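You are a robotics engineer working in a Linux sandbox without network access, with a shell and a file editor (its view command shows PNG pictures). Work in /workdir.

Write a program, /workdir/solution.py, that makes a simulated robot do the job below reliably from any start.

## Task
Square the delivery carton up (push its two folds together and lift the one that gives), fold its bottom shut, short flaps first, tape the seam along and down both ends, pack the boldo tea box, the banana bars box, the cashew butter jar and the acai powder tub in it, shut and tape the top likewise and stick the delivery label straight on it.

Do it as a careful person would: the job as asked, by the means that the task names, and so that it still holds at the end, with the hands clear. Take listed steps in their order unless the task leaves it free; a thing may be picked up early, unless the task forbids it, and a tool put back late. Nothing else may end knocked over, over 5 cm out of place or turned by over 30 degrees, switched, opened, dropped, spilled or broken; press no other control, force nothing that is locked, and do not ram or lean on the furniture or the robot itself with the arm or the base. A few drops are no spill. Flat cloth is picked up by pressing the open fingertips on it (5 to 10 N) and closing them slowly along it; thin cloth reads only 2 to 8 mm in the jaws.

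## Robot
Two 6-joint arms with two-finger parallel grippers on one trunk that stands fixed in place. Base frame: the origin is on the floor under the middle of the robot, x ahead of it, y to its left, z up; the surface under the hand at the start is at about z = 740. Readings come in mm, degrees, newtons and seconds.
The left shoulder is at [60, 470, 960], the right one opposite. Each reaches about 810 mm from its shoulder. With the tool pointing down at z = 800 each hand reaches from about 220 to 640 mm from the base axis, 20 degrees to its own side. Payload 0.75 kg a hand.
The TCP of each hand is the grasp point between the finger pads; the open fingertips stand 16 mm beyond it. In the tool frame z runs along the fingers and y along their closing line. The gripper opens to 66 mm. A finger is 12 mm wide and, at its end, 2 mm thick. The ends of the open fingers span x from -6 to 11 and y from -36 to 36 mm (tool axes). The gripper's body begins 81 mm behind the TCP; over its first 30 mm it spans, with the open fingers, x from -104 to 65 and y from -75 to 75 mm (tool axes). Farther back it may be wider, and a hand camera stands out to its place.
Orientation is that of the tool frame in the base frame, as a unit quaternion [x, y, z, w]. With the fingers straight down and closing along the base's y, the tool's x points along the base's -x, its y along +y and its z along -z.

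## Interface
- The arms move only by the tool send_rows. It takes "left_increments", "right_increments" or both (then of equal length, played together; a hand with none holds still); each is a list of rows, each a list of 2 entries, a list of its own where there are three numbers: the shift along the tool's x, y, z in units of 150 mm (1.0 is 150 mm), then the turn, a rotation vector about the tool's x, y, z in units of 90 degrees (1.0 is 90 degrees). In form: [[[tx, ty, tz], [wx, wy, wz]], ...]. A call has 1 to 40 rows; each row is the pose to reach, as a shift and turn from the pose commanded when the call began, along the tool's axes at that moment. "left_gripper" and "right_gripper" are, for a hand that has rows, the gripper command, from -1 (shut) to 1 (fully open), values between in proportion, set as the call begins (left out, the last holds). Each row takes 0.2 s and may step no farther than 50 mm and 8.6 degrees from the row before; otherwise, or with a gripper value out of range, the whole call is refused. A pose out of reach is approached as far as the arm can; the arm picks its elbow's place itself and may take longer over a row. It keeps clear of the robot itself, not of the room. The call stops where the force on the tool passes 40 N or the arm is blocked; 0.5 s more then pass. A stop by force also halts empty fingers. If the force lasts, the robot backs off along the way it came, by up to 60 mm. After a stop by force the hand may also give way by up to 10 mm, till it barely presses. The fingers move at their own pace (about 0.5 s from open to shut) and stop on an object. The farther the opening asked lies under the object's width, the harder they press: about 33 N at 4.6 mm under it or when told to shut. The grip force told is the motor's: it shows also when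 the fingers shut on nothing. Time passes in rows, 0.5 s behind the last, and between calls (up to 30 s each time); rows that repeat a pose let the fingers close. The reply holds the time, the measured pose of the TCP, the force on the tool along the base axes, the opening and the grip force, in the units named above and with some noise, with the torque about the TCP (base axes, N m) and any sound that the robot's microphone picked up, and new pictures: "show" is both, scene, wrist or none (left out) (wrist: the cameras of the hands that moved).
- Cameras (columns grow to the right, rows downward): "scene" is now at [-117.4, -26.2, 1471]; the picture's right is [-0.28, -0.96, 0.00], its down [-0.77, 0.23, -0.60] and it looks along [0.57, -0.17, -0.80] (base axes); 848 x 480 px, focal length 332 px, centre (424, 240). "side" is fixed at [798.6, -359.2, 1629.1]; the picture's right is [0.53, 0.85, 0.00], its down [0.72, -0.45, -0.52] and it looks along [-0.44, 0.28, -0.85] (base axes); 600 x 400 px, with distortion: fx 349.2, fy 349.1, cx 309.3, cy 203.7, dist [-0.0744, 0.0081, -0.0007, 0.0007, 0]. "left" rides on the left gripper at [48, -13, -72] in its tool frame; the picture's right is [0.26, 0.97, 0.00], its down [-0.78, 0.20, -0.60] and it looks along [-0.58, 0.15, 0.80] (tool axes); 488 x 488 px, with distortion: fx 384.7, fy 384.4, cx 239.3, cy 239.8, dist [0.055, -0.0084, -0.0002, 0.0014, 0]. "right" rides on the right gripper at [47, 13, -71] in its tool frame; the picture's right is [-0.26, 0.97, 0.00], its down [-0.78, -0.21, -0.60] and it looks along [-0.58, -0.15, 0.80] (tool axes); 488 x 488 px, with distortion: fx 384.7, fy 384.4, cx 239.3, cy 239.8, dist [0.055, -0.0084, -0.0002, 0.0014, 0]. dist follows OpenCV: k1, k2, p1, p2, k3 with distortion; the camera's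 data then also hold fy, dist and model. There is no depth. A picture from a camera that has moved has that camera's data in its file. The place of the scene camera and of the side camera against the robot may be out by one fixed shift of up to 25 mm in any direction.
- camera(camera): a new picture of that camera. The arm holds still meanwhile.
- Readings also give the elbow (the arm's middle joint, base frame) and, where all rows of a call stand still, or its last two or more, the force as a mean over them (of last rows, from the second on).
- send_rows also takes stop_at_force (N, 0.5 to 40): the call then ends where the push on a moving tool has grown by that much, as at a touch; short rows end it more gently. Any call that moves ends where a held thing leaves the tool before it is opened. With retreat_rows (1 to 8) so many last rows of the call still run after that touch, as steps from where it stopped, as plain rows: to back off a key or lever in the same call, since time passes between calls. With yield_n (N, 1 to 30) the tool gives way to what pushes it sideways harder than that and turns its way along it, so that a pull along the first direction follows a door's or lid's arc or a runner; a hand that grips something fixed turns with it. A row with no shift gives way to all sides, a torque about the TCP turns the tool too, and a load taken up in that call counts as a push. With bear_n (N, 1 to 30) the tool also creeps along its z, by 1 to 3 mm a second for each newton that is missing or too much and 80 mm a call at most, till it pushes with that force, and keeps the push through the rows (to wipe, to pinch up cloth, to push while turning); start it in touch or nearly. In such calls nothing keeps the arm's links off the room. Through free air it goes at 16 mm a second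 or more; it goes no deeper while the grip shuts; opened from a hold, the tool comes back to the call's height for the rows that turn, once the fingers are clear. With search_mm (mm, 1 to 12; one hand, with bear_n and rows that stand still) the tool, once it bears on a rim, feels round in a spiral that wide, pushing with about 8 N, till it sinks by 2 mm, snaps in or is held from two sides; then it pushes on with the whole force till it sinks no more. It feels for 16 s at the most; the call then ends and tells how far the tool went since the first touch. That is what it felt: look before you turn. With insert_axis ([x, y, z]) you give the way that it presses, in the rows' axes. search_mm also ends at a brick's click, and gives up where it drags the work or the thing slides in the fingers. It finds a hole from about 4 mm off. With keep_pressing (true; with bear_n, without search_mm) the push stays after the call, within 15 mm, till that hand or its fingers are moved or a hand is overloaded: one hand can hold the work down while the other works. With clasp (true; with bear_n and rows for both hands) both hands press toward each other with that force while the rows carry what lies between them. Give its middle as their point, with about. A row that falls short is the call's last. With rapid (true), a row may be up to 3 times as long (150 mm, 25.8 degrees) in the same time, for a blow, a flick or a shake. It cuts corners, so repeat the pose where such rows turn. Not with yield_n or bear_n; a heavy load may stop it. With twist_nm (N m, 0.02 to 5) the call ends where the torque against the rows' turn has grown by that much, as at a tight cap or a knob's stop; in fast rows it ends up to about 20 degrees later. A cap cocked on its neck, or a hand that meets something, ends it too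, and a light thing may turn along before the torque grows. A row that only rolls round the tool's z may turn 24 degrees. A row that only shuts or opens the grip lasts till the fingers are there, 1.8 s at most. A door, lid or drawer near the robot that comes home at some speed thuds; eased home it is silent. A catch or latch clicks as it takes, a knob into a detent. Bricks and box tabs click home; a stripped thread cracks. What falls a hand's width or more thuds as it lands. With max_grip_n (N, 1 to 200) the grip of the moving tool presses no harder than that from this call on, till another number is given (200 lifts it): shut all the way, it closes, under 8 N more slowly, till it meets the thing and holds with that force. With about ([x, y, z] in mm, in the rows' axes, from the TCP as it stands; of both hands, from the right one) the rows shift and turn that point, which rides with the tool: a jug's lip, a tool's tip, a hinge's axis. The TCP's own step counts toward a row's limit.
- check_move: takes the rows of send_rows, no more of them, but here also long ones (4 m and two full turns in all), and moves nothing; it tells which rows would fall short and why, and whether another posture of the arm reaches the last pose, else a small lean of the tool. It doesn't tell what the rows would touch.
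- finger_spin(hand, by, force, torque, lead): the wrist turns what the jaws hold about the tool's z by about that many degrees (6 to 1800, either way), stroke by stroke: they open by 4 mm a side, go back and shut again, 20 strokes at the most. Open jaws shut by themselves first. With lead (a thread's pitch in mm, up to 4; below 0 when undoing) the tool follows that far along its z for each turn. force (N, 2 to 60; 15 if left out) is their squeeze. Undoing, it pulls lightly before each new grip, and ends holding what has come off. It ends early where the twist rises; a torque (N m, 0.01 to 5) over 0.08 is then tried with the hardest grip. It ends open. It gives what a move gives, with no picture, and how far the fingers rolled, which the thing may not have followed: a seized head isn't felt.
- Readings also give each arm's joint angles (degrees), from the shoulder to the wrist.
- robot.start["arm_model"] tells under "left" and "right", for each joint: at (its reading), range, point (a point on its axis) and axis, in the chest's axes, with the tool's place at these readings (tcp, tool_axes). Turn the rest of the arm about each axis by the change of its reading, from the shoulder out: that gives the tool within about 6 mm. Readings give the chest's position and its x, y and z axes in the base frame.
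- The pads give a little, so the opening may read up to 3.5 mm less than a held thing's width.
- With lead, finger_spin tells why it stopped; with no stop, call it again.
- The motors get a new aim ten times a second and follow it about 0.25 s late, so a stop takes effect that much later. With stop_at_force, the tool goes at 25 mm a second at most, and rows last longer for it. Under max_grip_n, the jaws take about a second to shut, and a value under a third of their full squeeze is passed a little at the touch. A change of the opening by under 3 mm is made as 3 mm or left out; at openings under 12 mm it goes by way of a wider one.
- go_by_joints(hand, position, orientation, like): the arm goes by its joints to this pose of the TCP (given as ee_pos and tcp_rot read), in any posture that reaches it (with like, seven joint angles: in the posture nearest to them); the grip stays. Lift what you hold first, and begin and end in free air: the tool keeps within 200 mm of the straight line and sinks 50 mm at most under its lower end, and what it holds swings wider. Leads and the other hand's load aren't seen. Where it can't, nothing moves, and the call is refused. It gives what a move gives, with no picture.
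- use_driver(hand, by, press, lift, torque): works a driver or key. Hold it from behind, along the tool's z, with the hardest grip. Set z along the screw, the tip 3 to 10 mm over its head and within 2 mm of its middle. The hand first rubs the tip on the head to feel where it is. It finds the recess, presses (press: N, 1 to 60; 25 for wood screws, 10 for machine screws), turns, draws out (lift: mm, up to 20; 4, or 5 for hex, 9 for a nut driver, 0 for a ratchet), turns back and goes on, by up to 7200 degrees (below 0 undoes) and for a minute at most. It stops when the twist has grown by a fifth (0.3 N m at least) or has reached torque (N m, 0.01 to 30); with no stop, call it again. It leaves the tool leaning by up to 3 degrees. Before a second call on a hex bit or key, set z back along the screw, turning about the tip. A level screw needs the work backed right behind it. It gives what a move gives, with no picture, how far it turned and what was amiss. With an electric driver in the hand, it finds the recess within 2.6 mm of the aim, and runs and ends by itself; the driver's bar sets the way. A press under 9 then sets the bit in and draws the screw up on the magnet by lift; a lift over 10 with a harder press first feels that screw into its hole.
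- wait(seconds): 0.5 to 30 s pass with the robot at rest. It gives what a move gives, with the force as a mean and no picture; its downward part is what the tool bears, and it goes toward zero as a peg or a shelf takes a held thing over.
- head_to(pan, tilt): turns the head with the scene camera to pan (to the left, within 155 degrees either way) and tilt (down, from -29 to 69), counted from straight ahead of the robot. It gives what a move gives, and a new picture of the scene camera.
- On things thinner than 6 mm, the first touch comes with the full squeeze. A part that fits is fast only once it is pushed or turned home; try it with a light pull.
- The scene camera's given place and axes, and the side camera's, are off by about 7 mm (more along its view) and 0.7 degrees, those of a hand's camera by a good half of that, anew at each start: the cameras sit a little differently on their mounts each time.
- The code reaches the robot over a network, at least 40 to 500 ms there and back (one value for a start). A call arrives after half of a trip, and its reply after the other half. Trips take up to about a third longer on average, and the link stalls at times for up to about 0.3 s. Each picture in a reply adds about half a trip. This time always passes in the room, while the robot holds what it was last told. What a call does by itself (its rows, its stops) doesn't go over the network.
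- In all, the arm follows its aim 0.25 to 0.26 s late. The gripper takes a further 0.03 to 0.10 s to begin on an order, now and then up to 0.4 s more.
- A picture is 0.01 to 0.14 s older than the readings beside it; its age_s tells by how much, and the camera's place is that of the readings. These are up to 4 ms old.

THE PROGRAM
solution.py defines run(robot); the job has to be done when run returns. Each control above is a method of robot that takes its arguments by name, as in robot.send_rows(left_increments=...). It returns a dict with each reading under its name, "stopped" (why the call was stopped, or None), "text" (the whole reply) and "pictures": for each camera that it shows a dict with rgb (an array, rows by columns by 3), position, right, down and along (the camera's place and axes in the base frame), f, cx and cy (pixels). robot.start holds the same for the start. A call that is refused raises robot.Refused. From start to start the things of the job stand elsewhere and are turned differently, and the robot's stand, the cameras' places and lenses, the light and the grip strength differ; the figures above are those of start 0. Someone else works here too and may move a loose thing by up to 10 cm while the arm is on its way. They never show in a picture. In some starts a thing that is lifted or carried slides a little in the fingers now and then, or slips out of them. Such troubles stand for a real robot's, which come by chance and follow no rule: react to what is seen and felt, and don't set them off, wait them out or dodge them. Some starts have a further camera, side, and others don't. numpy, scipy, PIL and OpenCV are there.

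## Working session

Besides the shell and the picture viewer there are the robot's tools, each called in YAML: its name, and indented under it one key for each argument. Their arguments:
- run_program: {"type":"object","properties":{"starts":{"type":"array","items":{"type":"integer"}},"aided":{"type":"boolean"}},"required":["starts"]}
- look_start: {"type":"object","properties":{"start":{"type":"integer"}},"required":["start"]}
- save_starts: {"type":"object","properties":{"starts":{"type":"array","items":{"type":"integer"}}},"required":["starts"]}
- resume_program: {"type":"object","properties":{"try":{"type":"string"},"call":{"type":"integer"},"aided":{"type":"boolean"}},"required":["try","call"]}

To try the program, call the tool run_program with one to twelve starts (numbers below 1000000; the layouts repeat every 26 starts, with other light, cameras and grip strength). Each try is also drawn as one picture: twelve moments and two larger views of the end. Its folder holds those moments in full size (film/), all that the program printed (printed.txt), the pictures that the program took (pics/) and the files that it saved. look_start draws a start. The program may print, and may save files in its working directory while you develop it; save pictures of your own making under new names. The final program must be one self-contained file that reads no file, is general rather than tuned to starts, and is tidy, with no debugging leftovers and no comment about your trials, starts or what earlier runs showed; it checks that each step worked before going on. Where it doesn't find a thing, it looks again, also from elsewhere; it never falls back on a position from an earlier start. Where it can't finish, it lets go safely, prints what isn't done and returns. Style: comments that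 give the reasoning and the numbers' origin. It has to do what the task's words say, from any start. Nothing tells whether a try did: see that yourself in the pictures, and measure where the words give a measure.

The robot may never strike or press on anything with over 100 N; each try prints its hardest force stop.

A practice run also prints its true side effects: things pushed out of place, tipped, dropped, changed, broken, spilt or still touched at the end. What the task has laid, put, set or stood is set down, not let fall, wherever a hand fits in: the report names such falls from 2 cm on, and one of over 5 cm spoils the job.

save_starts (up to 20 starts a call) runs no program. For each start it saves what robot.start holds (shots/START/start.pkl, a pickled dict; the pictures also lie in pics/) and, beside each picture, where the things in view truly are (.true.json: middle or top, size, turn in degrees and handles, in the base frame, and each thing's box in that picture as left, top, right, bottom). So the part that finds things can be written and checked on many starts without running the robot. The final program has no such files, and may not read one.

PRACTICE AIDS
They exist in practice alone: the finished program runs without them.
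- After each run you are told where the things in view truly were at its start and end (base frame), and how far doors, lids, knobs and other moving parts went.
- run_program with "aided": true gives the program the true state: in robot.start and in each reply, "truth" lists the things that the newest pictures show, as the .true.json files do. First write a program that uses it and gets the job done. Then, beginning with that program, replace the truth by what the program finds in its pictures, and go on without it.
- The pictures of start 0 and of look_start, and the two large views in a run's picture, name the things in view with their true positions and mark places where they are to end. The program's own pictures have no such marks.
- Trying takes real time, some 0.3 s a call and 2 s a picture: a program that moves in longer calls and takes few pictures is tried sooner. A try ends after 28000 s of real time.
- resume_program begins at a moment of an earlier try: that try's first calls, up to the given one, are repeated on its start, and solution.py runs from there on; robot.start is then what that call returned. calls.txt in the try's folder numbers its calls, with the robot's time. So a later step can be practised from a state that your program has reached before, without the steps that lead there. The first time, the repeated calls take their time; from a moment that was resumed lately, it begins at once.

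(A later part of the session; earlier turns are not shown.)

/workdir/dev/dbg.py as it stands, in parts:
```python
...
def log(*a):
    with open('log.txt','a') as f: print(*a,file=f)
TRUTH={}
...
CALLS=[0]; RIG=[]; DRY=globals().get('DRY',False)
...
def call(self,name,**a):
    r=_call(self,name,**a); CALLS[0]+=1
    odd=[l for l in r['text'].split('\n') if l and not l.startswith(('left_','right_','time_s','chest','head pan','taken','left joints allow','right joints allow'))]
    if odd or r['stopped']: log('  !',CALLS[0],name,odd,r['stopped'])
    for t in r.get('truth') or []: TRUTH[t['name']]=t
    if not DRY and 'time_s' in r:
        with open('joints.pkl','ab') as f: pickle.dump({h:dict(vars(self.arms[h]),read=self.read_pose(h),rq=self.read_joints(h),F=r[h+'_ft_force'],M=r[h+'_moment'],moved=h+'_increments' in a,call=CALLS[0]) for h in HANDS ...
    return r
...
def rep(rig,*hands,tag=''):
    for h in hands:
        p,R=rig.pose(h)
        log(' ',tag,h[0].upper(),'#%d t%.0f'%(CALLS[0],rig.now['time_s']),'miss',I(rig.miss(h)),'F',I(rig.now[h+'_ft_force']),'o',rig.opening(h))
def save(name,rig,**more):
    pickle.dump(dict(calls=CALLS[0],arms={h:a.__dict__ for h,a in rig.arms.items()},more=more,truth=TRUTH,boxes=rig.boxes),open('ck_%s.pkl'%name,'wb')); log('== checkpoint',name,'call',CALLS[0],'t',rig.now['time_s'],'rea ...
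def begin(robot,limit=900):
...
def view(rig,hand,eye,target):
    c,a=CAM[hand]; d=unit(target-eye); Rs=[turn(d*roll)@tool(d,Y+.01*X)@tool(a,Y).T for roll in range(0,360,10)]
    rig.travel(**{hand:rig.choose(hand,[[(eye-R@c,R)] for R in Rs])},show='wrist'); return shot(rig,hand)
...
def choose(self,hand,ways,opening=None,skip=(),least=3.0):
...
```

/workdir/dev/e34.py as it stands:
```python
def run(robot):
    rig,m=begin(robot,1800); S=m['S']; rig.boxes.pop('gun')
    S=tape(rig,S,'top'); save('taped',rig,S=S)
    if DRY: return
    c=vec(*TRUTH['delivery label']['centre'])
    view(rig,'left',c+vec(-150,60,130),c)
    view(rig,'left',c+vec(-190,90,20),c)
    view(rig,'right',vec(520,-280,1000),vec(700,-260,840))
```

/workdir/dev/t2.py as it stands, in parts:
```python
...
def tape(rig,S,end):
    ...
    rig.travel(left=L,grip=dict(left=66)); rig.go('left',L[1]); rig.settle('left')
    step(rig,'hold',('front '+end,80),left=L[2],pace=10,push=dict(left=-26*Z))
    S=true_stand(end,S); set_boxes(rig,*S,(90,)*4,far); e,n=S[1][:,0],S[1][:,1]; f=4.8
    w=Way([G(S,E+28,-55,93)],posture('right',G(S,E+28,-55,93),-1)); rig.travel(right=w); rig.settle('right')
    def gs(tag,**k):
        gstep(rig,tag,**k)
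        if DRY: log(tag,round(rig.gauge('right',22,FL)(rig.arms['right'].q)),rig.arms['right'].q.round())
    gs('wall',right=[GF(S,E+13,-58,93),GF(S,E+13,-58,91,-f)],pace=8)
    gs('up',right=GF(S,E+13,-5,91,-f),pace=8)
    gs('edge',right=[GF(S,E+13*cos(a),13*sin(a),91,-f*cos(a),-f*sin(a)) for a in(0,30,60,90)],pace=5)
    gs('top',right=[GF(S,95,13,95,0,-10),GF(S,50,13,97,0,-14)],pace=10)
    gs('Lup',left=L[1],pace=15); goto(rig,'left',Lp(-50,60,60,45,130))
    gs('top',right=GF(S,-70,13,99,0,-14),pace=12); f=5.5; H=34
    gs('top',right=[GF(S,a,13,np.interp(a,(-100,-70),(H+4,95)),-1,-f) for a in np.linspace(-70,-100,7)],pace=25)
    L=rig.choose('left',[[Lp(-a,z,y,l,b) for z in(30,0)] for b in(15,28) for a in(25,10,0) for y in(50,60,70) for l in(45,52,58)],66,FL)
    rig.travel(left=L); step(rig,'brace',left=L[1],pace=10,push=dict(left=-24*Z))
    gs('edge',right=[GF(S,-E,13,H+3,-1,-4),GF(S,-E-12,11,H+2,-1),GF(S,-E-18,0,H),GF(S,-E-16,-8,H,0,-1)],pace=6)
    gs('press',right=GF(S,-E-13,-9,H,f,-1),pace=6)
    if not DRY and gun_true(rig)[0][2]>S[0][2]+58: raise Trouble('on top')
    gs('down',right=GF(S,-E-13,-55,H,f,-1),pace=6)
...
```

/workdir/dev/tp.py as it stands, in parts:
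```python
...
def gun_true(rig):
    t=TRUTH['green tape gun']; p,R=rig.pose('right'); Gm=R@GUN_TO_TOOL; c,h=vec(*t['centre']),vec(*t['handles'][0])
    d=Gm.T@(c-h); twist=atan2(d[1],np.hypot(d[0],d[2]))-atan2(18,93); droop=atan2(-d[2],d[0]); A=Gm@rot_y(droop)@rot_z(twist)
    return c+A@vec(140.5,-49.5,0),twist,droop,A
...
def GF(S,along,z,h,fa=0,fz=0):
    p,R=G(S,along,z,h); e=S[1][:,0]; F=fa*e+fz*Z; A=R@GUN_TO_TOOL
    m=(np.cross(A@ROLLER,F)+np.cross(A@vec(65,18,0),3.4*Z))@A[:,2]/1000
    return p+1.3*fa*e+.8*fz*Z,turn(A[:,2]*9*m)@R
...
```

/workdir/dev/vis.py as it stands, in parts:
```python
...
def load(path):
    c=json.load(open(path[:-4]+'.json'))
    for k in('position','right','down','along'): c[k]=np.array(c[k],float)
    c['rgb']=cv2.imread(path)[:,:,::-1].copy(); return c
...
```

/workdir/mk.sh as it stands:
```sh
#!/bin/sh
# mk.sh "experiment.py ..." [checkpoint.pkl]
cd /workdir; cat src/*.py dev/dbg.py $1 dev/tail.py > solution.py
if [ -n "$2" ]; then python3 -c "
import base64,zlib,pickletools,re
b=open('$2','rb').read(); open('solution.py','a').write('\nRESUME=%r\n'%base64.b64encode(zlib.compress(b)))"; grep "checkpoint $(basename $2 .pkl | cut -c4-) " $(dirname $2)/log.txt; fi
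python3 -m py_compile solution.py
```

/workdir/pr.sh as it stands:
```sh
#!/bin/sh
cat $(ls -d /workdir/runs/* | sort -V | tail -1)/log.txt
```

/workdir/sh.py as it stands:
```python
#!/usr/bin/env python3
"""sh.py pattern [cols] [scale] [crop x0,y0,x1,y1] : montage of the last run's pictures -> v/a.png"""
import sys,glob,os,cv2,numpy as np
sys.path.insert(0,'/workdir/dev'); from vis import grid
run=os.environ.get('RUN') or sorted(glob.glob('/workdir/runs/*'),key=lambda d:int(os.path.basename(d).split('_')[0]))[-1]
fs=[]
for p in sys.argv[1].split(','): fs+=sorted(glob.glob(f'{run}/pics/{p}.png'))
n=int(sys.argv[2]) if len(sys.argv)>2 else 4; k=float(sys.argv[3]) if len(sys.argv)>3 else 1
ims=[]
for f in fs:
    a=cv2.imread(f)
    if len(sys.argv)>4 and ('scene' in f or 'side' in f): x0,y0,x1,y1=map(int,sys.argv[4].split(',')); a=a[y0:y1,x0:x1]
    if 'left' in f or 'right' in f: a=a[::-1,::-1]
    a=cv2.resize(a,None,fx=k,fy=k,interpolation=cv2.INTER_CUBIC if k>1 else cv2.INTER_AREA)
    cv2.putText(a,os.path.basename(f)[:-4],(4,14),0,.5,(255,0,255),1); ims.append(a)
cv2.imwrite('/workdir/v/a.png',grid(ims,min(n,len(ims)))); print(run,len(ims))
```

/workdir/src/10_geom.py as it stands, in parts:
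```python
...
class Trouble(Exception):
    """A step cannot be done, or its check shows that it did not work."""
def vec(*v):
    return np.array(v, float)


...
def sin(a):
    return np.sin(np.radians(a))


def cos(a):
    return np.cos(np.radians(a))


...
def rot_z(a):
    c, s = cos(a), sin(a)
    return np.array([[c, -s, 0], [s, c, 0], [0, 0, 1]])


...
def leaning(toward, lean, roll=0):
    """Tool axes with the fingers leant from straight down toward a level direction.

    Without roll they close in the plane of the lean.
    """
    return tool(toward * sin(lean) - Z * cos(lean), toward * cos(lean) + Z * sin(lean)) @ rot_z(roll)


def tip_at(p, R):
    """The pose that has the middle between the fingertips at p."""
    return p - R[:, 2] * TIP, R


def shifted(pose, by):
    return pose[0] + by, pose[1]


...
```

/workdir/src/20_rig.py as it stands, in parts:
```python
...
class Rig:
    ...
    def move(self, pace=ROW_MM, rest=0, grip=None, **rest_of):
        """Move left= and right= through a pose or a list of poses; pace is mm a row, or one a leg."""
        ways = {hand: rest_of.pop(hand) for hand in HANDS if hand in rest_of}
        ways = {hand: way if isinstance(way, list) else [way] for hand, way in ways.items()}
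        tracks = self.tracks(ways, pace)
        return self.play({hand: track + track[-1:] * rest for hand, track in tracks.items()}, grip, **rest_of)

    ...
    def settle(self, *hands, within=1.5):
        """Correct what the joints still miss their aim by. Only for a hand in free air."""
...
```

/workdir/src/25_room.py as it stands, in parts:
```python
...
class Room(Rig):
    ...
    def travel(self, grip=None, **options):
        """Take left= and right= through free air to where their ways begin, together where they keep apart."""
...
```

```bash
cd /workdir && cat runs/069_start0/log.txt; cat dev/tail.py; ls runs/069_start0 runs/069_start0/pics | head -60; cat runs/069_start0/calls.txt | tail -5; cat runs/055_start0/log.txt
```

```text
  hold L #246 t534 miss [-1,1,-3] F [-1,0,18] o 66.0
  TRUE  C[470, -89, 792] y-28 tilt90 W=90 B:l?,r?,f?,b? T:l90,r90,f88,b90 
  ! 252 send_rows ['heard: rip'] None
wall #252 aim [97,0,-52] hand [122,-2,-50] true [124,7,-47] tw 0 dr 4 F [14,7,-12] Mz -0.75 o 21.9 | C [434,-157,845] [0,0,-27] Lmiss [-1,1,-4] flaps [89,90]
  ! 253 send_rows ['heard: rip'] None
up #253 aim [97,0,1] hand [113,-3,6] true [117,4,8] tw 1 dr 4 F [3,0,-8] Mz -0.26 o 21.8 | C [434,-157,845] [0,0,-27] Lmiss [-1,1,-4] flaps [89,90]
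edge #254 aim [120,0,8] hand [120,-1,9] true [124,7,11] tw 1 dr 4 F [11,7,-8] Mz 0.08 o 21.8 | C [434,-157,845] [0,0,-27] Lmiss [-1,1,-4] flaps [90,90]
  ! 255 send_rows ['heard: rip'] None
top #255 aim [73,0,-3] hand [108,-5,7] true [117,2,9] tw 2 dr 4 F [14,7,-3] Mz -0.83 o 22.0 | C [434,-157,845] [0,0,-27] Lmiss [-1,1,-4] flaps [90,90]
Lup #256 aim [100,-4,-3] hand [110,-3,6] true [118,5,8] tw 2 dr 4 F [9,6,-3] Mz -0.18 o 22.0 | C [412,-141,845] [0,0,-27] Lmiss [-1,0,2] flaps [90,90]
top #260 aim [104,-14,-5] hand [118,-17,-7] true [125,-8,-5] tw 2 dr 4 F [9,7,-11] Mz -0.31 o 21.9 | C [308,-76,845] [0,0,-27] Lmiss [-2,1,-1] flaps [90,90]
  ! 261 send_rows ['heard: snap, rip'] None
top #261 aim [36,-22,-3] hand [46,-20,10] true [51,-13,14] tw 1 dr 3 F [1,1,7] Mz -0.68 o 21.9 | C [308,-69,845] [0,0,-24] Lmiss [-2,1,-1] flaps [90,90]
  brace L #263 t567 miss [-5,3,-7] F [-8,12,21] o 66.0
  TRUE  C[340, 1, 793] y-24 tilt90 W=90 B:l?,r?,f?,b? T:l90,r90,f89,b90 
  ! 264 send_rows ['heard: rip'] None
edge #264 aim [23,-22,-8] hand [28,-18,7] true [33,-11,12] tw 1 dr 3 F [-2,-3,6] Mz -0.65 o 21.9 | C [308,-69,846] [0,1,-24] Lmiss [-5,1,-7] flaps [90,90]
  ! 265 send_rows ['heard: rip'] None
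press #265 aim [46,-23,8] hand [45,-23,8] true [50,-16,13] tw 2 dr 3 F [-1,1,2] Mz 0.14 o 21.9 | C [309,-70,846] [0,1,-24] Lmiss [-4,1,-7] flaps [90,90]
<run_path>.Trouble: on top
  File "solution.py", line 842, in run
  File "solution.py", line 833, in run
  File "solution.py", line 822, in tape

END calls 265 real 218

_run=run
def run(robot):
    try: _run(robot)
    except Exception: log(''.join(traceback.format_exc().splitlines(True)[-1:]+[l for l in traceback.format_exc().splitlines(True) if "File" in l][-5:]))
    log('END calls',CALLS[0],'real',round(time.time()-T0))
runs/069_start0:
calls.txt
film
film.png
joints.pkl
log.txt
pics
printed.txt
solution.py

runs/069_start0/pics:
296_scene.json
296_scene.png
309_scene.json
309_scene.png
315_scene.json
315_scene.png
316_scene.json
316_scene.png
317_scene.json
317_scene.png
318_scene.json
318_scene.png
319_scene.json
319_scene.png
323_scene.json
323_scene.png
324_scene.json
324_scene.png
326_scene.json
326_scene.png
327_scene.json
327_scene.png
328_scene.json
328_scene.png
261 564.3 s send_rows
262 565.8 s send_rows
263 567.2 s send_rows
264 570.3 s send_rows
265 571.4 s send_rows
  ! 74 send_rows ['heard: rip'] None
wall #74 aim [97,0,-52] hand [121,-7,-53] true [126,-6,-51] tw 1 dr 1 F [21,8,-8] Mz -0.83 o 21.7 | C [453,-130,919] [0,0,-14] Lmiss [1,5,-4] flaps [90,90]
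  ! 75 send_rows ['heard: rip, rip'] None
up #75 aim [97,0,1] hand [113,-6,6] true [120,-6,7] tw 2 dr 0 F [6,1,-8] Mz -0.43 o 21.7 | C [453,-130,919] [0,0,-14] Lmiss [1,5,-4] flaps [90,90]
edge #76 aim [121,0,8] hand [118,-1,7] true [122,-1,9] tw 1 dr 0 F [18,10,-5] Mz 0.07 o 21.7 | C [453,-130,919] [0,0,-14] Lmiss [1,5,-4] flaps [90,90]
  ! 77 send_rows ['heard: rip'] None
top #77 aim [63,0,4] hand [63,1,11] true [65,0,13] tw 1 dr 0 F [13,6,-2] Mz 0.10 o 21.7 | C [453,-130,919] [0,0,-14] Lmiss [1,5,-4] flaps [90,90]
  ! 78 send_rows ['heard: rip, rip'] None
slide #78 aim [-7,0,4] hand [-7,1,11] true [-5,0,14] tw 0 dr 0 F [11,7,-2] Mz 0.10 o 21.7 | C [453,-130,919] [0,0,-14] Lmiss [-1,1,-4] flaps [90,90]
  ! 79 send_rows ['heard: rip'] None
top #79 aim [-60,0,2] hand [-60,2,11] true [-56,2,14] tw 1 dr 0 F [10,7,0] Mz 0.10 o 21.7 | C [453,-130,919] [0,0,-14] Lmiss [-1,1,-4] flaps [90,90]
== checkpoint end call 79 t 187.8 real 138
Lup #80 aim [-60,0,2] hand [-60,2,11] true [-56,2,14] tw 1 dr 0 F [10,6,0] Mz 0.08 o 21.7 | C [453,-130,919] [0,0,-14] Lmiss [-1,1,-4] flaps [90,90]
Lup #81 aim [-60,0,2] hand [-60,2,11] true [-56,2,14] tw 1 dr 0 F [9,6,0] Mz 0.08 o 21.7 | C [453,-130,919] [0,0,-14] Lmiss [-2,1,1] flaps [90,90]
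Rup #83 aim [-73,0,22] hand [-75,-2,18] true [-72,-3,20] tw 0 dr 0 F [3,2,-11] Mz 0.12 o 21.7 | C [453,-130,919] [0,0,-14] Lmiss [-2,1,1] flaps [90,90]
END calls 83 real 150
```

View /workdir/start0/pics/000_scene.png

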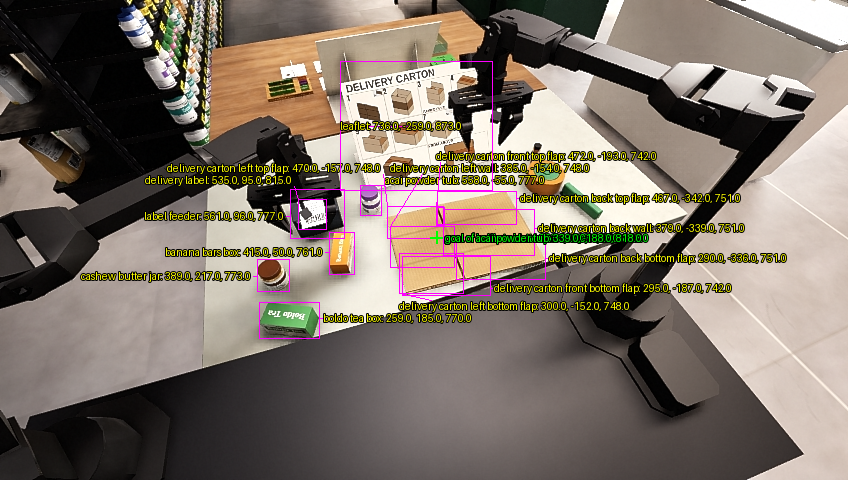

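```bash
cd /workdir && cat dev/ed.py && python3 - <<'E'
s=open('dev/t2.py').read()
s=s.replace("""    gs('up',right=GF(S,E+13,-5,91,-f),pace=8)
    gs('edge',right=[GF(S,E+13*cos(a),13*sin(a),91,-f*cos(a),-f*sin(a)) for a in(0,30,60,90)],pace=5)
    gs('top',right=[GF(S,95,13,95,0,-10),GF(S,50,13,97,0,-14)],pace=10)
""","""    gs('up',right=GF(S,E+13,-8,91,-f),pace=8)
    gs('edge',right=[GF(S,E+8,6,91,-f),GF(S,E,13,92,-3),GF(S,98,14,93,-2,-1)],pace=5)
    if not DRY and S[1][:,0]@(gun_true(rig)[0]-S[0])>108: raise Trouble('edge')
    gs('top',right=[GF(S,85,13,95,-1,-8),GF(S,50,13,97,0,-14)],pace=10)
""")
open('dev/t2.py','w').write(s)
E
./mk.sh "dev/fl.py dev/tp.py dev/t2.py dev/e34.py" runs/067_start0/ck_shut.pkl && ./dry.py | tail -30
```

```text
def sub(f,*pairs):
    s=open(f).read()
    for a,b in zip(pairs[::2],pairs[1::2]):
        assert s.count(a)==1,(f,a,s.count(a)); s=s.replace(a,b)
    open(f,'w').write(s)
def cut(f,a,b,new):
    """replace from the first a up to (not including) the next b; b None = to the end"""
    s=open(f).read(); i=s.index(a); j=len(s) if b is None else s.index(b,i+1)
    open(f,'w').write(s[:i]+new+s[j:])
== checkpoint shut call 233 t 507.7 real 177
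  chose right [0] of 1 gap 126 [-22.  18. 106.   0.  56. 145.]
  chose left [7] of 9 gap 60 [ 69.  48.  56. 124. -38.  71.]
   apart hold 60 [ 69.  55.  59. 113. -33.  85.]
wall -3 [  9.  32. 102. -63. -65.  48.]
up -3 [  9.  26. 101. -66. -62.  55.]
edge 9 [ 10.  22. 104. -66. -60.  53.]
top 30 [ 13.  20. 111. -61. -60.  41.]
Lup 30 [ 13.  20. 111. -61. -60.  41.]
  chose left [0] of 1 gap 72 [ 41.  37.  73.  46.  45. 108.]
top 87 [ 27.   9. 129. -44. -57.  29.]
top 79 [ 72.   8. 141.  10. -59. -52.]
  chose left [41] of 54 gap 23 [48. 52. 58. 63. 37. 99.]
   apart brace 26 [48. 55. 58. 67. 35. 94.]
edge 39 [ 80.  14. 140.  19. -66. -65.]
press 23 [ 78.  14. 141.  16. -66. -70.]
down -2 [ 78.  25. 140.  15. -75. -67.]
cut50 18 [ 70.  16. 142.   8. -69. -49.]
cut58 9 [ 66.  13. 142.   3. -66. -40.]
cut66 3 [ 61.  12. 142.  -2. -64. -29.]
cut66 2 [ 61.  14. 142.  -2. -67. -29.]
cut80 -7 [ 51.  14. 141. -12. -66. -11.]
away 42 [ 57. -10. 135. -10. -36.  -3.]
== checkpoint taped call 273 t 89.99999999999999 real 1
END calls 273 real 1
```

resume_program:
  try: "067_start0"
  call: 233
  aided: true

```text
start 0: the program ran to its end; ended at 616 s after 50 calls; force stops 0; side effects: none; picture: runs/070_start0/film.png
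truly, at the start (base frame, mm): boldo tea box middle [259.0, 185.0, 770.0], turned 67.0 degrees; delivery carton inside top [339.0, -188.0, 818.0], turned -92.0 degrees; banana bars box middle [415.0, 50.0, 761.0], turned -15.0 degrees; cashew butter jar middle [389.0, 217.0, 773.0], turned 52.0 degrees; acai powder tub middle [558.0, -55.0, 777.0], turned 93.0 degrees; delivery label middle [535.0, 95.0, 815.0], turned -87.0 degrees; label feeder middle [561.0, 96.0, 777.0], turned -87.0 degrees; delivery carton back wall middle [379.0, -339.0, 751.0], turned to 178.0 degrees (shut 90.0, open 0.0); delivery carton back top flap middle [467.0, -342.0, 751.0], turned to 0.0 degrees (shut 90.0, open 0.0); delivery carton back bottom flap middle [290.0, -336.0, 751.0], turned to 0.0 degrees (shut 90.0, open 0.0); delivery carton left bottom flap middle [300.0, -152.0, 748.0], turned to 0.0 degrees (shut 90.0, open 0.0); delivery carton left wall middle [385.0, -154.0, 748.0], turned to 2.0 degrees (shut 90.0, open 0.0); delivery carton front top flap middle [472.0, -193.0, 742.0], turned to 0.0 degrees (shut 90.0, open 0.0); delivery carton front bottom flap middle [295.0, -187.0, 742.0], turned to 0.0 degrees (shut 90.0, open 0.0); delivery carton left top flap middle [470.0, -157.0, 748.0], turned to 0.0 degrees (shut 90.0, open 0.0); leaflet middle [736.0, -259.0, 873.0], turned -87.0 degrees
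truly, at the end (base frame, mm): delivery carton middle [470.0, -89.0, 792.0], turned -28.0 degrees; boldo tea box middle [382.0, -109.0, 777.0], turned 56.0 degrees; banana bars box middle [429.0, 297.0, 761.0], turned -15.0 degrees; cashew butter jar middle [389.0, 217.0, 773.0], turned 52.0 degrees; acai powder tub middle [444.0, -130.0, 781.0], turned 133.0 degrees; delivery label middle [535.0, 95.0, 815.0], turned -87.0 degrees; label feeder middle [561.0, 96.0, 777.0], turned -87.0 degrees; delivery carton right top flap middle [500.0, -191.0, 839.0], turned to 89.9 degrees (shut 90.0, open 0.0); delivery carton right wall middle [534.0, -209.0, 792.0], turned to 90.1 degrees (shut 90.0, open 0.0); leaflet middle [736.0, -259.0, 873.0], turned -87.0 degrees; delivery carton back top flap middle [416.0, -191.0, 843.0], turned to 90.2 degrees (shut 90.0, open 0.0); delivery carton front top flap middle [453.0, -123.0, 843.0], turned to 90.1 degrees (shut 90.0, open 0.0); delivery carton back wall middle [399.0, -225.0, 792.0], turned to 89.9 degrees (shut 90.0, open 0.0); delivery carton left wall middle [335.0, -105.0, 792.0], turned to 90.1 degrees (shut 90.0, open 0.0); delivery carton left top flap middle [369.0, -123.0, 839.0], turned to 89.9 degrees (shut 90.0, open 0.0); green tape gun middle [472.0, -597.0, 769.0], turned 13.0 degrees
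truly, parts that move: delivery carton back wall turns from 90 (shut) to 0 (open) degrees: 178 at the start, 89.8 to 178 on the way, 89.9 at the end; delivery carton back top flap turns from 90 (shut) to 0 (open) degrees: 0 at the start, 0 to 90.3 on the way, 90.2 at the end; delivery carton back bottom flap turns from 90 (shut) to 0 (open) degrees: 0 at the start, 0 to 0 on the way, 0 at the end; delivery carton left bottom flap turns from 90 (shut) to 0 (open) degrees: 0 at the start, 0 to 0 on the way, 0 at the end; delivery carton left wall turns from 90 (shut) to 0 (open) degrees: 2 at the start, 2 to 90.2 on the way, 90.1 at the end; delivery carton front top flap turns from 90 (shut) to 0 (open) degrees: 0 at the start, 0 to 90.1 on the way, 90.1 at the end; delivery carton front bottom flap turns from 90 (shut) to 0 (open) degrees: 0 at the start, 0 to 90 on the way, 90 at the end; delivery carton left top flap turns from 90 (shut) to 0 (open) degrees: 0 at the start, 0 to 90 on the way, 89.9 at the end
```

```bash
cd /workdir && ./pr.sh
```

```text
  hold L #246 t534 miss [-1,2,-3] F [-3,5,19] o 66.0
  TRUE  C[470, -89, 792] y-28 tilt90 W=90 B:l?,r?,f?,b? T:l90,r90,f88,b90 
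  ! 252 send_rows ['heard: rip'] None
wall #252 aim [97,0,-52] hand [121,-3,-51] true [126,3,-49] tw 1 dr 3 F [14,7,-11] Mz -0.75 o 21.9 | C [434,-157,845] [0,0,-27] Lmiss [-2,1,-4] flaps [89,90]
up #253 aim [97,0,-2] hand [120,-6,-3] true [124,2,-1] tw 1 dr 4 F [5,1,-12] Mz -0.65 o 21.9 | C [434,-157,845] [0,0,-27] Lmiss [-2,1,-4] flaps [89,90]
edge #254 aim [87,0,15] hand [87,0,16] true [91,7,17] tw 1 dr 3 F [12,8,-10] Mz 0.02 o 21.9 | C [434,-157,845] [0,0,-27] Lmiss [-2,1,-4] flaps [90,90]
  ! 255 send_rows ['heard: snap, rip'] None
top #255 aim [73,0,-3] hand [77,3,12] true [80,9,15] tw 0 dr 3 F [8,7,-1] Mz 0.11 o 21.8 | C [434,-157,845] [0,0,-27] Lmiss [-2,0,-4] flaps [90,90]
Lup #256 aim [73,0,-3] hand [77,3,12] true [81,7,15] tw 0 dr 3 F [9,5,0] Mz 0.09 o 21.8 | C [434,-157,845] [0,0,-27] Lmiss [-1,0,4] flaps [90,90]
  ! 260 send_rows ['heard: rip, rip'] None
top #260 aim [-45,0,-5] hand [-44,7,12] true [-41,12,15] tw 0 dr 3 F [6,5,1] Mz 0.27 o 21.8 | C [434,-157,845] [0,0,-27] Lmiss [-1,2,-1] flaps [89,90]
  ! 261 send_rows ['heard: rip, rip'] None
top #261 aim [-116,0,-3] hand [-105,3,10] true [-101,9,12] tw 1 dr 2 F [1,0,7] Mz -0.70 o 21.9 | C [434,-157,845] [0,0,-27] Lmiss [-1,2,-1] flaps [90,90]
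  brace L #263 t568 miss [-4,0,-4] F [-6,6,19] o 66.0
  TRUE  C[470, -89, 792] y-28 tilt90 W=90 B:l?,r?,f?,b? T:l90,r90,f89,b90 
edge #264 aim [-128,0,-7] hand [-131,-2,-12] true [-129,3,-11] tw 0 dr 2 F [-1,-2,0] Mz 0.25 o 21.8 | C [434,-157,845] [0,0,-27] Lmiss [-3,-2,-4] flaps [90,90]
press #265 aim [-104,0,8] hand [-127,0,-6] true [-128,3,-10] tw -2 dr 2 F [-6,3,-5] Mz 0.94 o 21.9 | C [434,-157,845] [0,0,-27] Lmiss [-3,-2,-4] flaps [90,90]
  ! 266 send_rows ['heard: rip, rip, snap, rip'] None
down #266 aim [-104,0,-38] hand [-125,3,-48] true [-128,3,-53] tw -2 dr 1 F [-4,-5,3] Mz 0.71 o 22.0 | C [434,-157,845] [0,0,-27] Lmiss [-3,-2,-4] flaps [90,90]
cut50 #267 aim [-110,0,-44] hand [-123,-2,-51] true [-128,0,-55] tw -2 dr 1 F [-4,7,-15] Mz 0.53 o 22.0 | C [434,-157,845] [0,0,-27] Lmiss [-3,-2,-4] flaps [90,90]
  ! 268 send_rows ['heard: snap'] None
cut58 #268 aim [-112,0,-46] hand [-126,-1,-53] true [-129,0,-55] tw -2 dr 1 F [-4,9,-14] Mz 0.54 o 22.0 | C [434,-157,845] [0,0,-27] Lmiss [-3,-2,-4] flaps [90,90]
away #269 aim [-159,0,62] hand [-162,-4,54] true [-167,-5,53] tw -2 dr 0 F [2,2,-14] Mz 0.16 o 22.0 | C [434,-157,845] [0,0,-27] Lmiss [-3,-2,-4] flaps [90,90]
== checkpoint taped call 278 t 599.7 real 271
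END calls 283 real 301
```

```bash
cd /workdir && ls runs/070_start0/pics/*.png | xargs -n1 basename | tr '\n' ' '; ls runs/070_start0/film; grep -l snap runs/*/log.txt; for r in 053 055 056 057; do echo $r; grep -A1 -E "snap" runs/${r}_start0/log.txt | cut -c1-120; done; ./sh.py '*scene' 4 1.3 270,110,570,310
```

```text
296_scene.png 309_scene.png 315_scene.png 316_scene.png 317_scene.png 318_scene.png 319_scene.png 323_scene.png 324_scene.png 326_scene.png 327_scene.png 328_scene.png 329_scene.png 330_scene.png 331_scene.png 332_scene.png 342_left.png 345_left.png 346_right.png 00_506s.png
01_533s.png
02_546s.png
03_550s.png
04_554s.png
05_561s.png
06_568s.png
07_571s.png
08_574s.png
09_578s.png
10_581s.png
11_616s.png
runs/049_start0/log.txt
runs/057_start0/log.txt
runs/058_start0/log.txt
runs/069_start0/log.txt
runs/070_start0/log.txt
053
055
056
057
  ! 93 send_rows ['heard: snap'] None
cut58 #93 aim [-112,1,-46] hand [-128,0,-55] true [-130,-2,-56] tw -1 dr -0 F [-4,0,-11] Mz 0.60 o 21.7 | C [453,-131,91
/workdir/runs/070_start0 16
```

View /workdir/v/a.png

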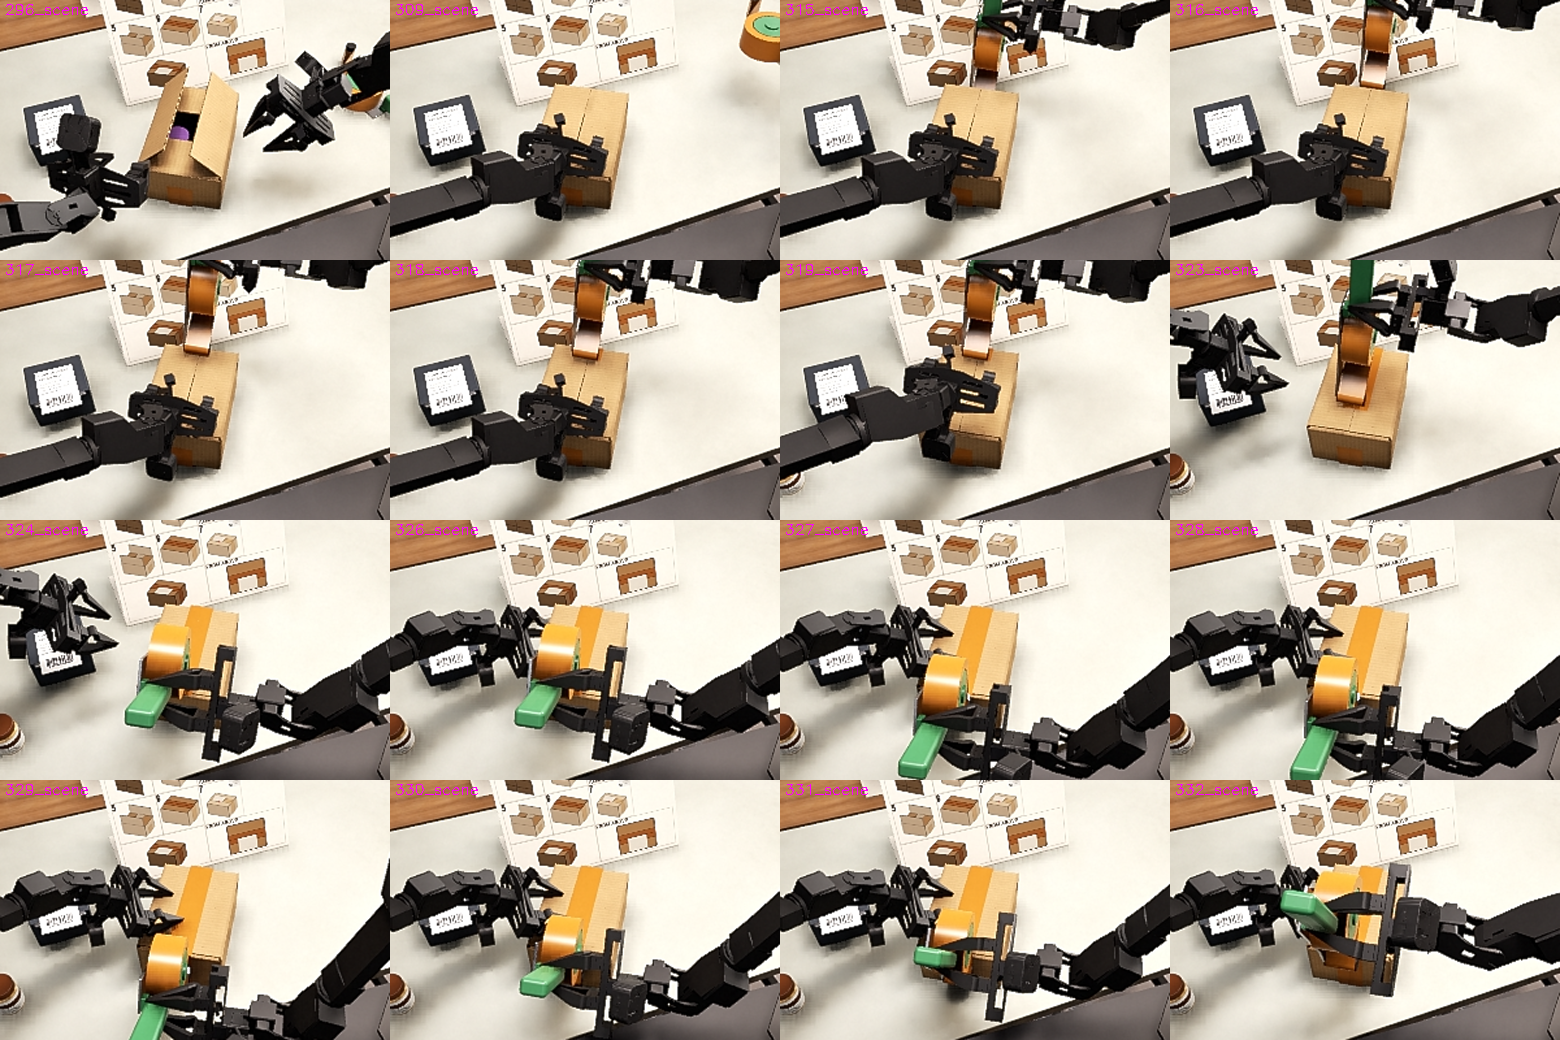

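```bash
cd /workdir && ./sh.py '*left,*right' 3 1; python3 -c "
import cv2
a=cv2.imread('runs/070_start0/film/11_616s.png'); print(a.shape)
b=cv2.imread('runs/070_start0/film.png'); print(b.shape)
"
```

```text
/workdir/runs/070_start0 3
(400, 640, 3)
(1000, 1280, 3)
```

View /workdir/v/a.png

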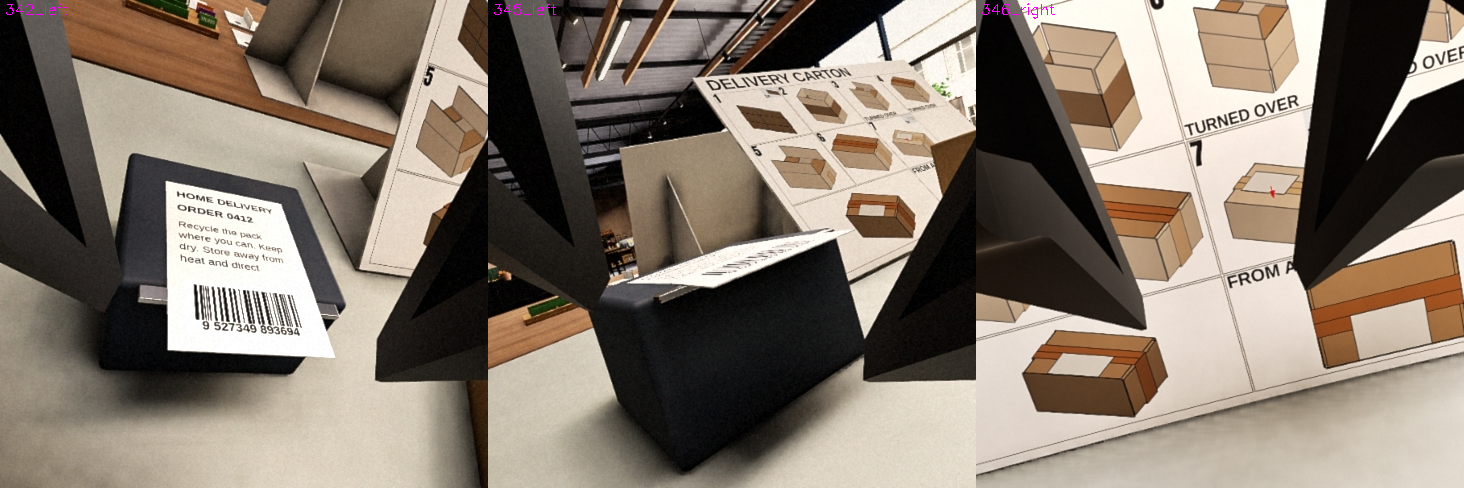

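View /workdir/runs/070_start0/film/11_616s.png

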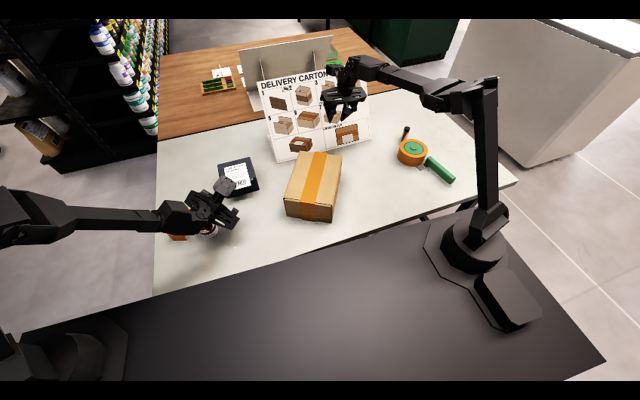

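```bash
cd /workdir && python3 -c "
import json
d=json.load(open('shots/0/pics/000_scene.true.json'))
print([k for k in d]); 
for t in d['things']:
    if 'label' in t['name'] or 'goal' in t['name'] or 'tub' in t['name']: print(t)
for k in d:
    if k!='things': print(k,d[k])
"
cat > dev/e35.py <<'E'
def lab(tag): t=TRUTH['delivery label']; log(tag,CALLS[0],{k:v for k,v in t.items() if k not in('name','box')},TRUTH['label feeder']['centre'])
def run(robot):
    rig,m=begin(robot,1800); S=m['S']; M,A=S; e,n=A[:,0],A[:,1]
    view(rig,'right',M+A@vec(-230,-40,120),M+A@vec(-113,0,20))
    try: view(rig,'right',M+A@vec(170,-110,150),M+A@vec(113,0,30))
    except Trouble: log('no far view')
    t=TRUTH['delivery label']; c=vec(*t['centre']); u=rot_z(t['yaw']+90)@X
    g=c-u*(57-14); R=leaning(u,72)
    w=rig.choose('left',[[tip_at(g-u*35,R@rot_z(r)),tip_at(g,R@rot_z(r))] for r in(0,180)],24,('delivery label','label feeder'))
    rig.travel(left=w,grip=dict(left=24)); rig.settle('left')
    view(rig,'right',c+vec(-40,-190,130),c)
    save('pre',rig,S=S)
    def st(tag,**k):
        rig.move(**k); rig.call('camera',camera='right'); lab(tag); rep(rig,'left')
    st('in',left=w[1],pace=12); st('shut',left=w[1],grip=dict(left=0),rest=3)
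    for d in(4,12,30,70): st('up%d'%d,left=shifted(w[1],Z*d),pace=5)
    save('lab',rig,S=S)
E
./mk.sh "dev/fl.py dev/tp.py dev/e35.py" runs/070_start0/ck_taped.pkl && ./dry.py | tail -30
```

```text
['time_s', 'things']
{'name': 'acai powder tub', 'centre': [558.0, -55.0, 777.0], 'size': [52.0, 52.0, 75.0], 'yaw': 93.0, 'tilt': 0, 'foot_top_z': [740.0, 815.0], 'box': [360, 185, 381, 215]}
{'name': 'delivery label', 'centre': [535.0, 95.0, 815.0], 'size': [76.0, 114.0, 0.0], 'yaw': -87.0, 'tilt': 0, 'foot_top_z': [814.0, 816.0], 'box': [298, 199, 326, 229]}
{'name': 'label feeder', 'centre': [561.0, 96.0, 777.0], 'size': [120.0, 118.0, 75.0], 'yaw': -87.0, 'tilt': 0, 'foot_top_z': [740.0, 815.0], 'box': [290, 189, 344, 238]}
time_s 0.0
== checkpoint taped call 278 t 599.7 real 271
  chose right [0] of 36 gap 30 [ 66.  20. 106. -17.  48.  75.]
  chose right [9] of 36 gap 23 [ 1. 43. 95. 91. 79. 37.]
  chose left [1] of 2 gap 31 [ 64.  46.  98.  82. -62.  52.]
  chose right [23] of 36 gap 42 [ 47.  38.  73. -17.  32. -68.]
== checkpoint pre call 284 t 24.6 real 1
in 286 {'centre': [535.0, 95.0, 815.0], 'size': [76.0, 114.0, 0.0], 'yaw': -87.0, 'tilt': 0, 'foot_top_z': [814.0, 816.0]} [561.0, 96.0, 777.0]
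shut 288 {'centre': [535.0, 95.0, 815.0], 'size': [76.0, 114.0, 0.0], 'yaw': -87.0, 'tilt': 0, 'foot_top_z': [814.0, 816.0]} [561.0, 96.0, 777.0]
up4 290 {'centre': [535.0, 95.0, 815.0], 'size': [76.0, 114.0, 0.0], 'yaw': -87.0, 'tilt': 0, 'foot_top_z': [814.0, 816.0]} [561.0, 96.0, 777.0]
up12 292 {'centre': [535.0, 95.0, 815.0], 'size': [76.0, 114.0, 0.0], 'yaw': -87.0, 'tilt': 0, 'foot_top_z': [814.0, 816.0]} [561.0, 96.0, 777.0]
up30 294 {'centre': [535.0, 95.0, 815.0], 'size': [76.0, 114.0, 0.0], 'yaw': -87.0, 'tilt': 0, 'foot_top_z': [814.0, 816.0]} [561.0, 96.0, 777.0]
up70 296 {'centre': [535.0, 95.0, 815.0], 'size': [76.0, 114.0, 0.0], 'yaw': -87.0, 'tilt': 0, 'foot_top_z': [814.0, 816.0]} [561.0, 96.0, 777.0]
== checkpoint lab call 296 t 38.599999999999994 real 1
END calls 296 real 1
```

resume_program:
  try: "070_start0"
  call: 278
  aided: true

```text
start 0: the program ran to its end; ended at 635 s after 20 calls; force stops 0; side effects: ord label is still touched; picture: runs/071_start0/film.png
truly, at the start (base frame, mm): boldo tea box middle [259.0, 185.0, 770.0], turned 67.0 degrees; delivery carton inside top [339.0, -188.0, 818.0], turned -92.0 degrees; banana bars box middle [415.0, 50.0, 761.0], turned -15.0 degrees; cashew butter jar middle [389.0, 217.0, 773.0], turned 52.0 degrees; acai powder tub middle [558.0, -55.0, 777.0], turned 93.0 degrees; delivery label middle [535.0, 95.0, 815.0], turned -87.0 degrees; label feeder middle [561.0, 96.0, 777.0], turned -87.0 degrees; delivery carton back wall middle [379.0, -339.0, 751.0], turned to 178.0 degrees (shut 90.0, open 0.0); delivery carton back top flap middle [467.0, -342.0, 751.0], turned to 0.0 degrees (shut 90.0, open 0.0); delivery carton back bottom flap middle [290.0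, -336.0, 751.0], turned to 0.0 degrees (shut 90.0, open 0.0); delivery carton left bottom flap middle [300.0, -152.0, 748.0], turned to 0.0 degrees (shut 90.0, open 0.0); delivery carton left wall middle [385.0, -154.0, 748.0], turned to 2.0 degrees (shut 90.0, open 0.0); delivery carton front top flap middle [472.0, -193.0, 742.0], turned to 0.0 degrees (shut 90.0, open 0.0); delivery carton front bottom flap middle [295.0, -187.0, 742.0], turned to 0.0 degrees (shut 90.0, open 0.0); delivery carton left top flap middle [470.0, -157.0, 748.0], turned to 0.0 degrees (shut 90.0, open 0.0); leaflet middle [736.0, -259.0, 873.0], turned -87.0 degrees
truly, at the end (base frame, mm): delivery carton middle [470.0, -89.0, 792.0], turned -28.0 degrees; boldo tea box middle [382.0, -109.0, 777.0], turned 56.0 degrees; banana bars box middle [429.0, 297.0, 761.0], turned -15.0 degrees; cashew butter jar middle [389.0, 217.0, 773.0], turned 52.0 degrees; acai powder tub middle [444.0, -130.0, 781.0], turned 133.0 degrees; delivery label middle [529.0, 96.0, 867.0], turned -87.0 degrees; delivery carton front top flap middle [453.0, -123.0, 843.0], turned to 90.1 degrees (shut 90.0, open 0.0); label feeder middle [561.0, 96.0, 777.0], turned -87.0 degrees; delivery carton right top flap middle [500.0, -191.0, 839.0], turned to 89.9 degrees (shut 90.0, open 0.0); delivery carton left top flap middle [369.0, -123.0, 839.0], turned to 89.9 degrees (shut 90.0, open 0.0); delivery carton back top flap middle [416.0, -191.0, 843.0], turned to 90.2 degrees (shut 90.0, open 0.0); delivery carton right wall middle [534.0, -209.0, 792.0], turned to 90.1 degrees (shut 90.0, open 0.0); delivery carton left wall middle [335.0, -105.0, 792.0], turned to 90.1 degrees (shut 90.0, open 0.0); delivery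 carton back wall middle [399.0, -225.0, 792.0], turned to 89.9 degrees (shut 90.0, open 0.0); leaflet middle [736.0, -259.0, 873.0], turned -87.0 degrees
truly, parts that move: delivery carton back wall turns from 90 (shut) to 0 (open) degrees: 178 at the start, 89.8 to 178 on the way, 89.9 at the end; delivery carton back top flap turns from 90 (shut) to 0 (open) degrees: 0 at the start, 0 to 90.3 on the way, 90.2 at the end; delivery carton back bottom flap turns from 90 (shut) to 0 (open) degrees: 0 at the start, 0 to 0 on the way, 0 at the end; delivery carton left bottom flap turns from 90 (shut) to 0 (open) degrees: 0 at the start, 0 to 89.7 on the way, 89.7 at the end; delivery carton left wall turns from 90 (shut) to 0 (open) degrees: 2 at the start, 2 to 90.2 on the way, 90.1 at the end; delivery carton front top flap turns from 90 (shut) to 0 (open) degrees: 0 at the start, 0 to 90.1 on the way, 90.1 at the end; delivery carton front bottom flap turns from 90 (shut) to 0 (open) degrees: 0 at the start, 0 to 0 on the way, 0 at the end; delivery carton left top flap turns from 90 (shut) to 0 (open) degrees: 0 at the start, 0 to 90 on the way, 89.9 at the end
```

```bash
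cd /workdir && ./pr.sh; ./sh.py '*right' 5 0.64
```

```text
== checkpoint pre call 286 t 625.9 real 260
in 288 {'centre': [535.0, 95.0, 815.0], 'size': [76.0, 114.0, 0.0], 'yaw': -87.0, 'tilt': 0, 'foot_top_z': [814.0, 816.0]} [561.0, 96.0, 777.0]
   L #288 t627 miss [1,2,4] F [-5,7,4] o 23.6
shut 290 {'centre': [536.0, 95.0, 821.0], 'size': [76.0, 114.0, 0.0], 'yaw': -87.0, 'tilt': 0, 'foot_top_z': [815.0, 827.0]} [561.0, 96.0, 777.0]
   L #290 t629 miss [2,2,5] F [-8,9,6] o 0.0
up4 292 {'centre': [536.0, 95.0, 823.0], 'size': [76.0, 114.0, 0.0], 'yaw': -86.0, 'tilt': 4, 'foot_top_z': [815.0, 830.0]} [561.0, 96.0, 777.0]
   L #292 t630 miss [2,2,4] F [4,-7,-9] o 0.0
up12 294 {'centre': [536.0, 96.0, 826.0], 'size': [76.0, 114.0, 0.0], 'yaw': -87.0, 'tilt': 11, 'foot_top_z': [815.0, 837.0]} [561.0, 96.0, 777.0]
   L #294 t631 miss [2,2,3] F [4,-8,-9] o 0.0
up30 296 {'centre': [534.0, 95.0, 835.0], 'size': [76.0, 114.0, 0.0], 'yaw': -87.0, 'tilt': 22, 'foot_top_z': [815.0, 855.0]} [561.0, 96.0, 777.0]
   L #296 t633 miss [2,2,2] F [5,-9,-8] o 0.0
up70 298 {'centre': [529.0, 96.0, 867.0], 'size': [76.0, 114.0, 0.0], 'yaw': -87.0, 'tilt': 33, 'foot_top_z': [838.0, 895.0]} [561.0, 96.0, 777.0]
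   L #298 t635 miss [1,3,3] F [5,-10,-7] o 0.0
== checkpoint lab call 298 t 635.2 real 280
END calls 298 real 280
/workdir/runs/071_start0 9
```

View /workdir/v/a.png

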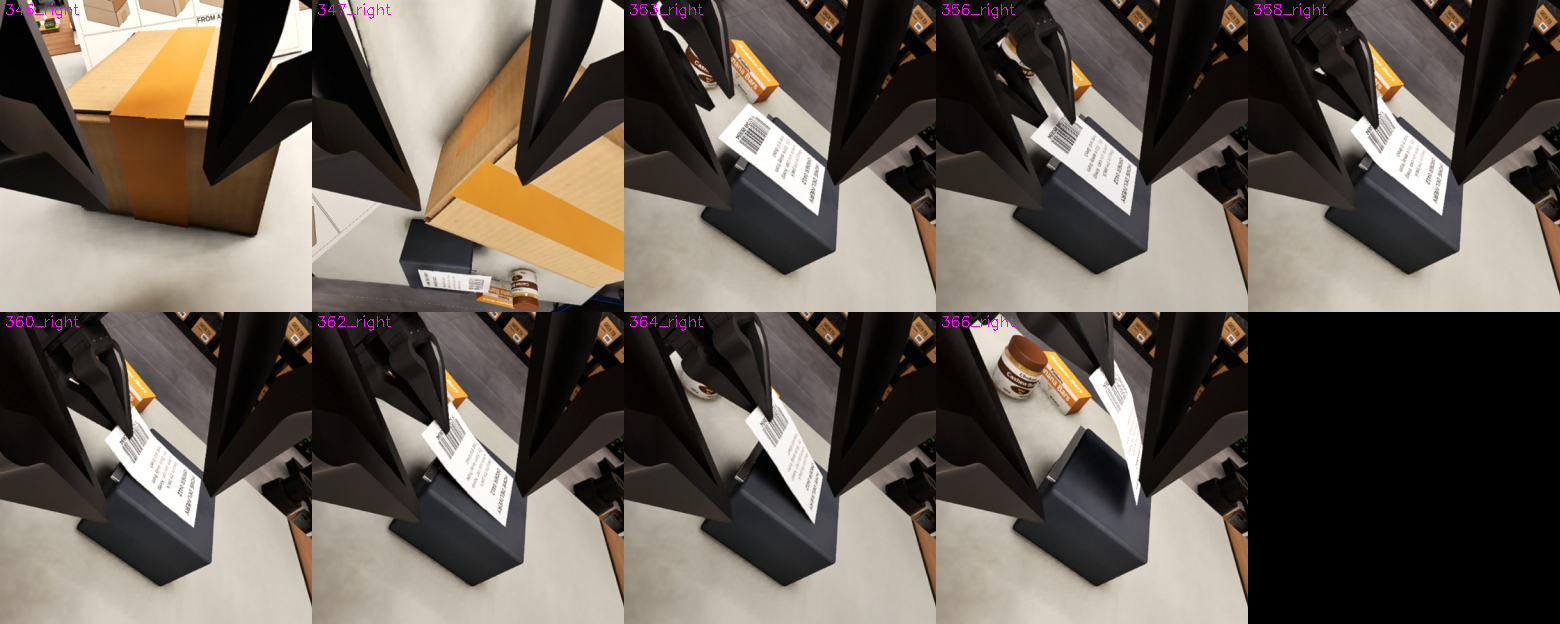

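```bash
cd /workdir && python3 -c "
import cv2,numpy as np
a=cv2.imread('runs/071_start0/pics/345_right.png')[::-1,::-1][20:380,80:440]; b=cv2.imread('runs/071_start0/pics/347_right.png')[::-1,::-1][20:380,128:488]
cv2.imwrite('v/a.png',cv2.resize(np.hstack([a,b]),None,fx=2,fy=2,interpolation=cv2.INTER_CUBIC))
"; ls runs/071_start0/pics/*right.png | head -3
```

```text
runs/071_start0/pics/346_right.png
runs/071_start0/pics/347_right.png
runs/071_start0/pics/353_right.png[ WARN:0@0.007] global loadsave.cpp:275 findDecoder imread_('runs/071_start0/pics/345_right.png'): can't open/read file: check file path/integrity
Traceback (most recent call last):
  File "<string>", line 3, in <module>
    a=cv2.imread('runs/071_start0/pics/345_right.png')[::-1,::-1][20:380,80:440]; b=cv2.imread('runs/071_start0/pics/347_right.png')[::-1,::-1][20:380,128:488]
      ~~~~~~~~~~~~~~~~~~~~~~~~~~~~~~~~~~~~~~~~~~~~~~~~^^^^^^^^^^^
TypeError: 'NoneType' object is not subscriptable
```

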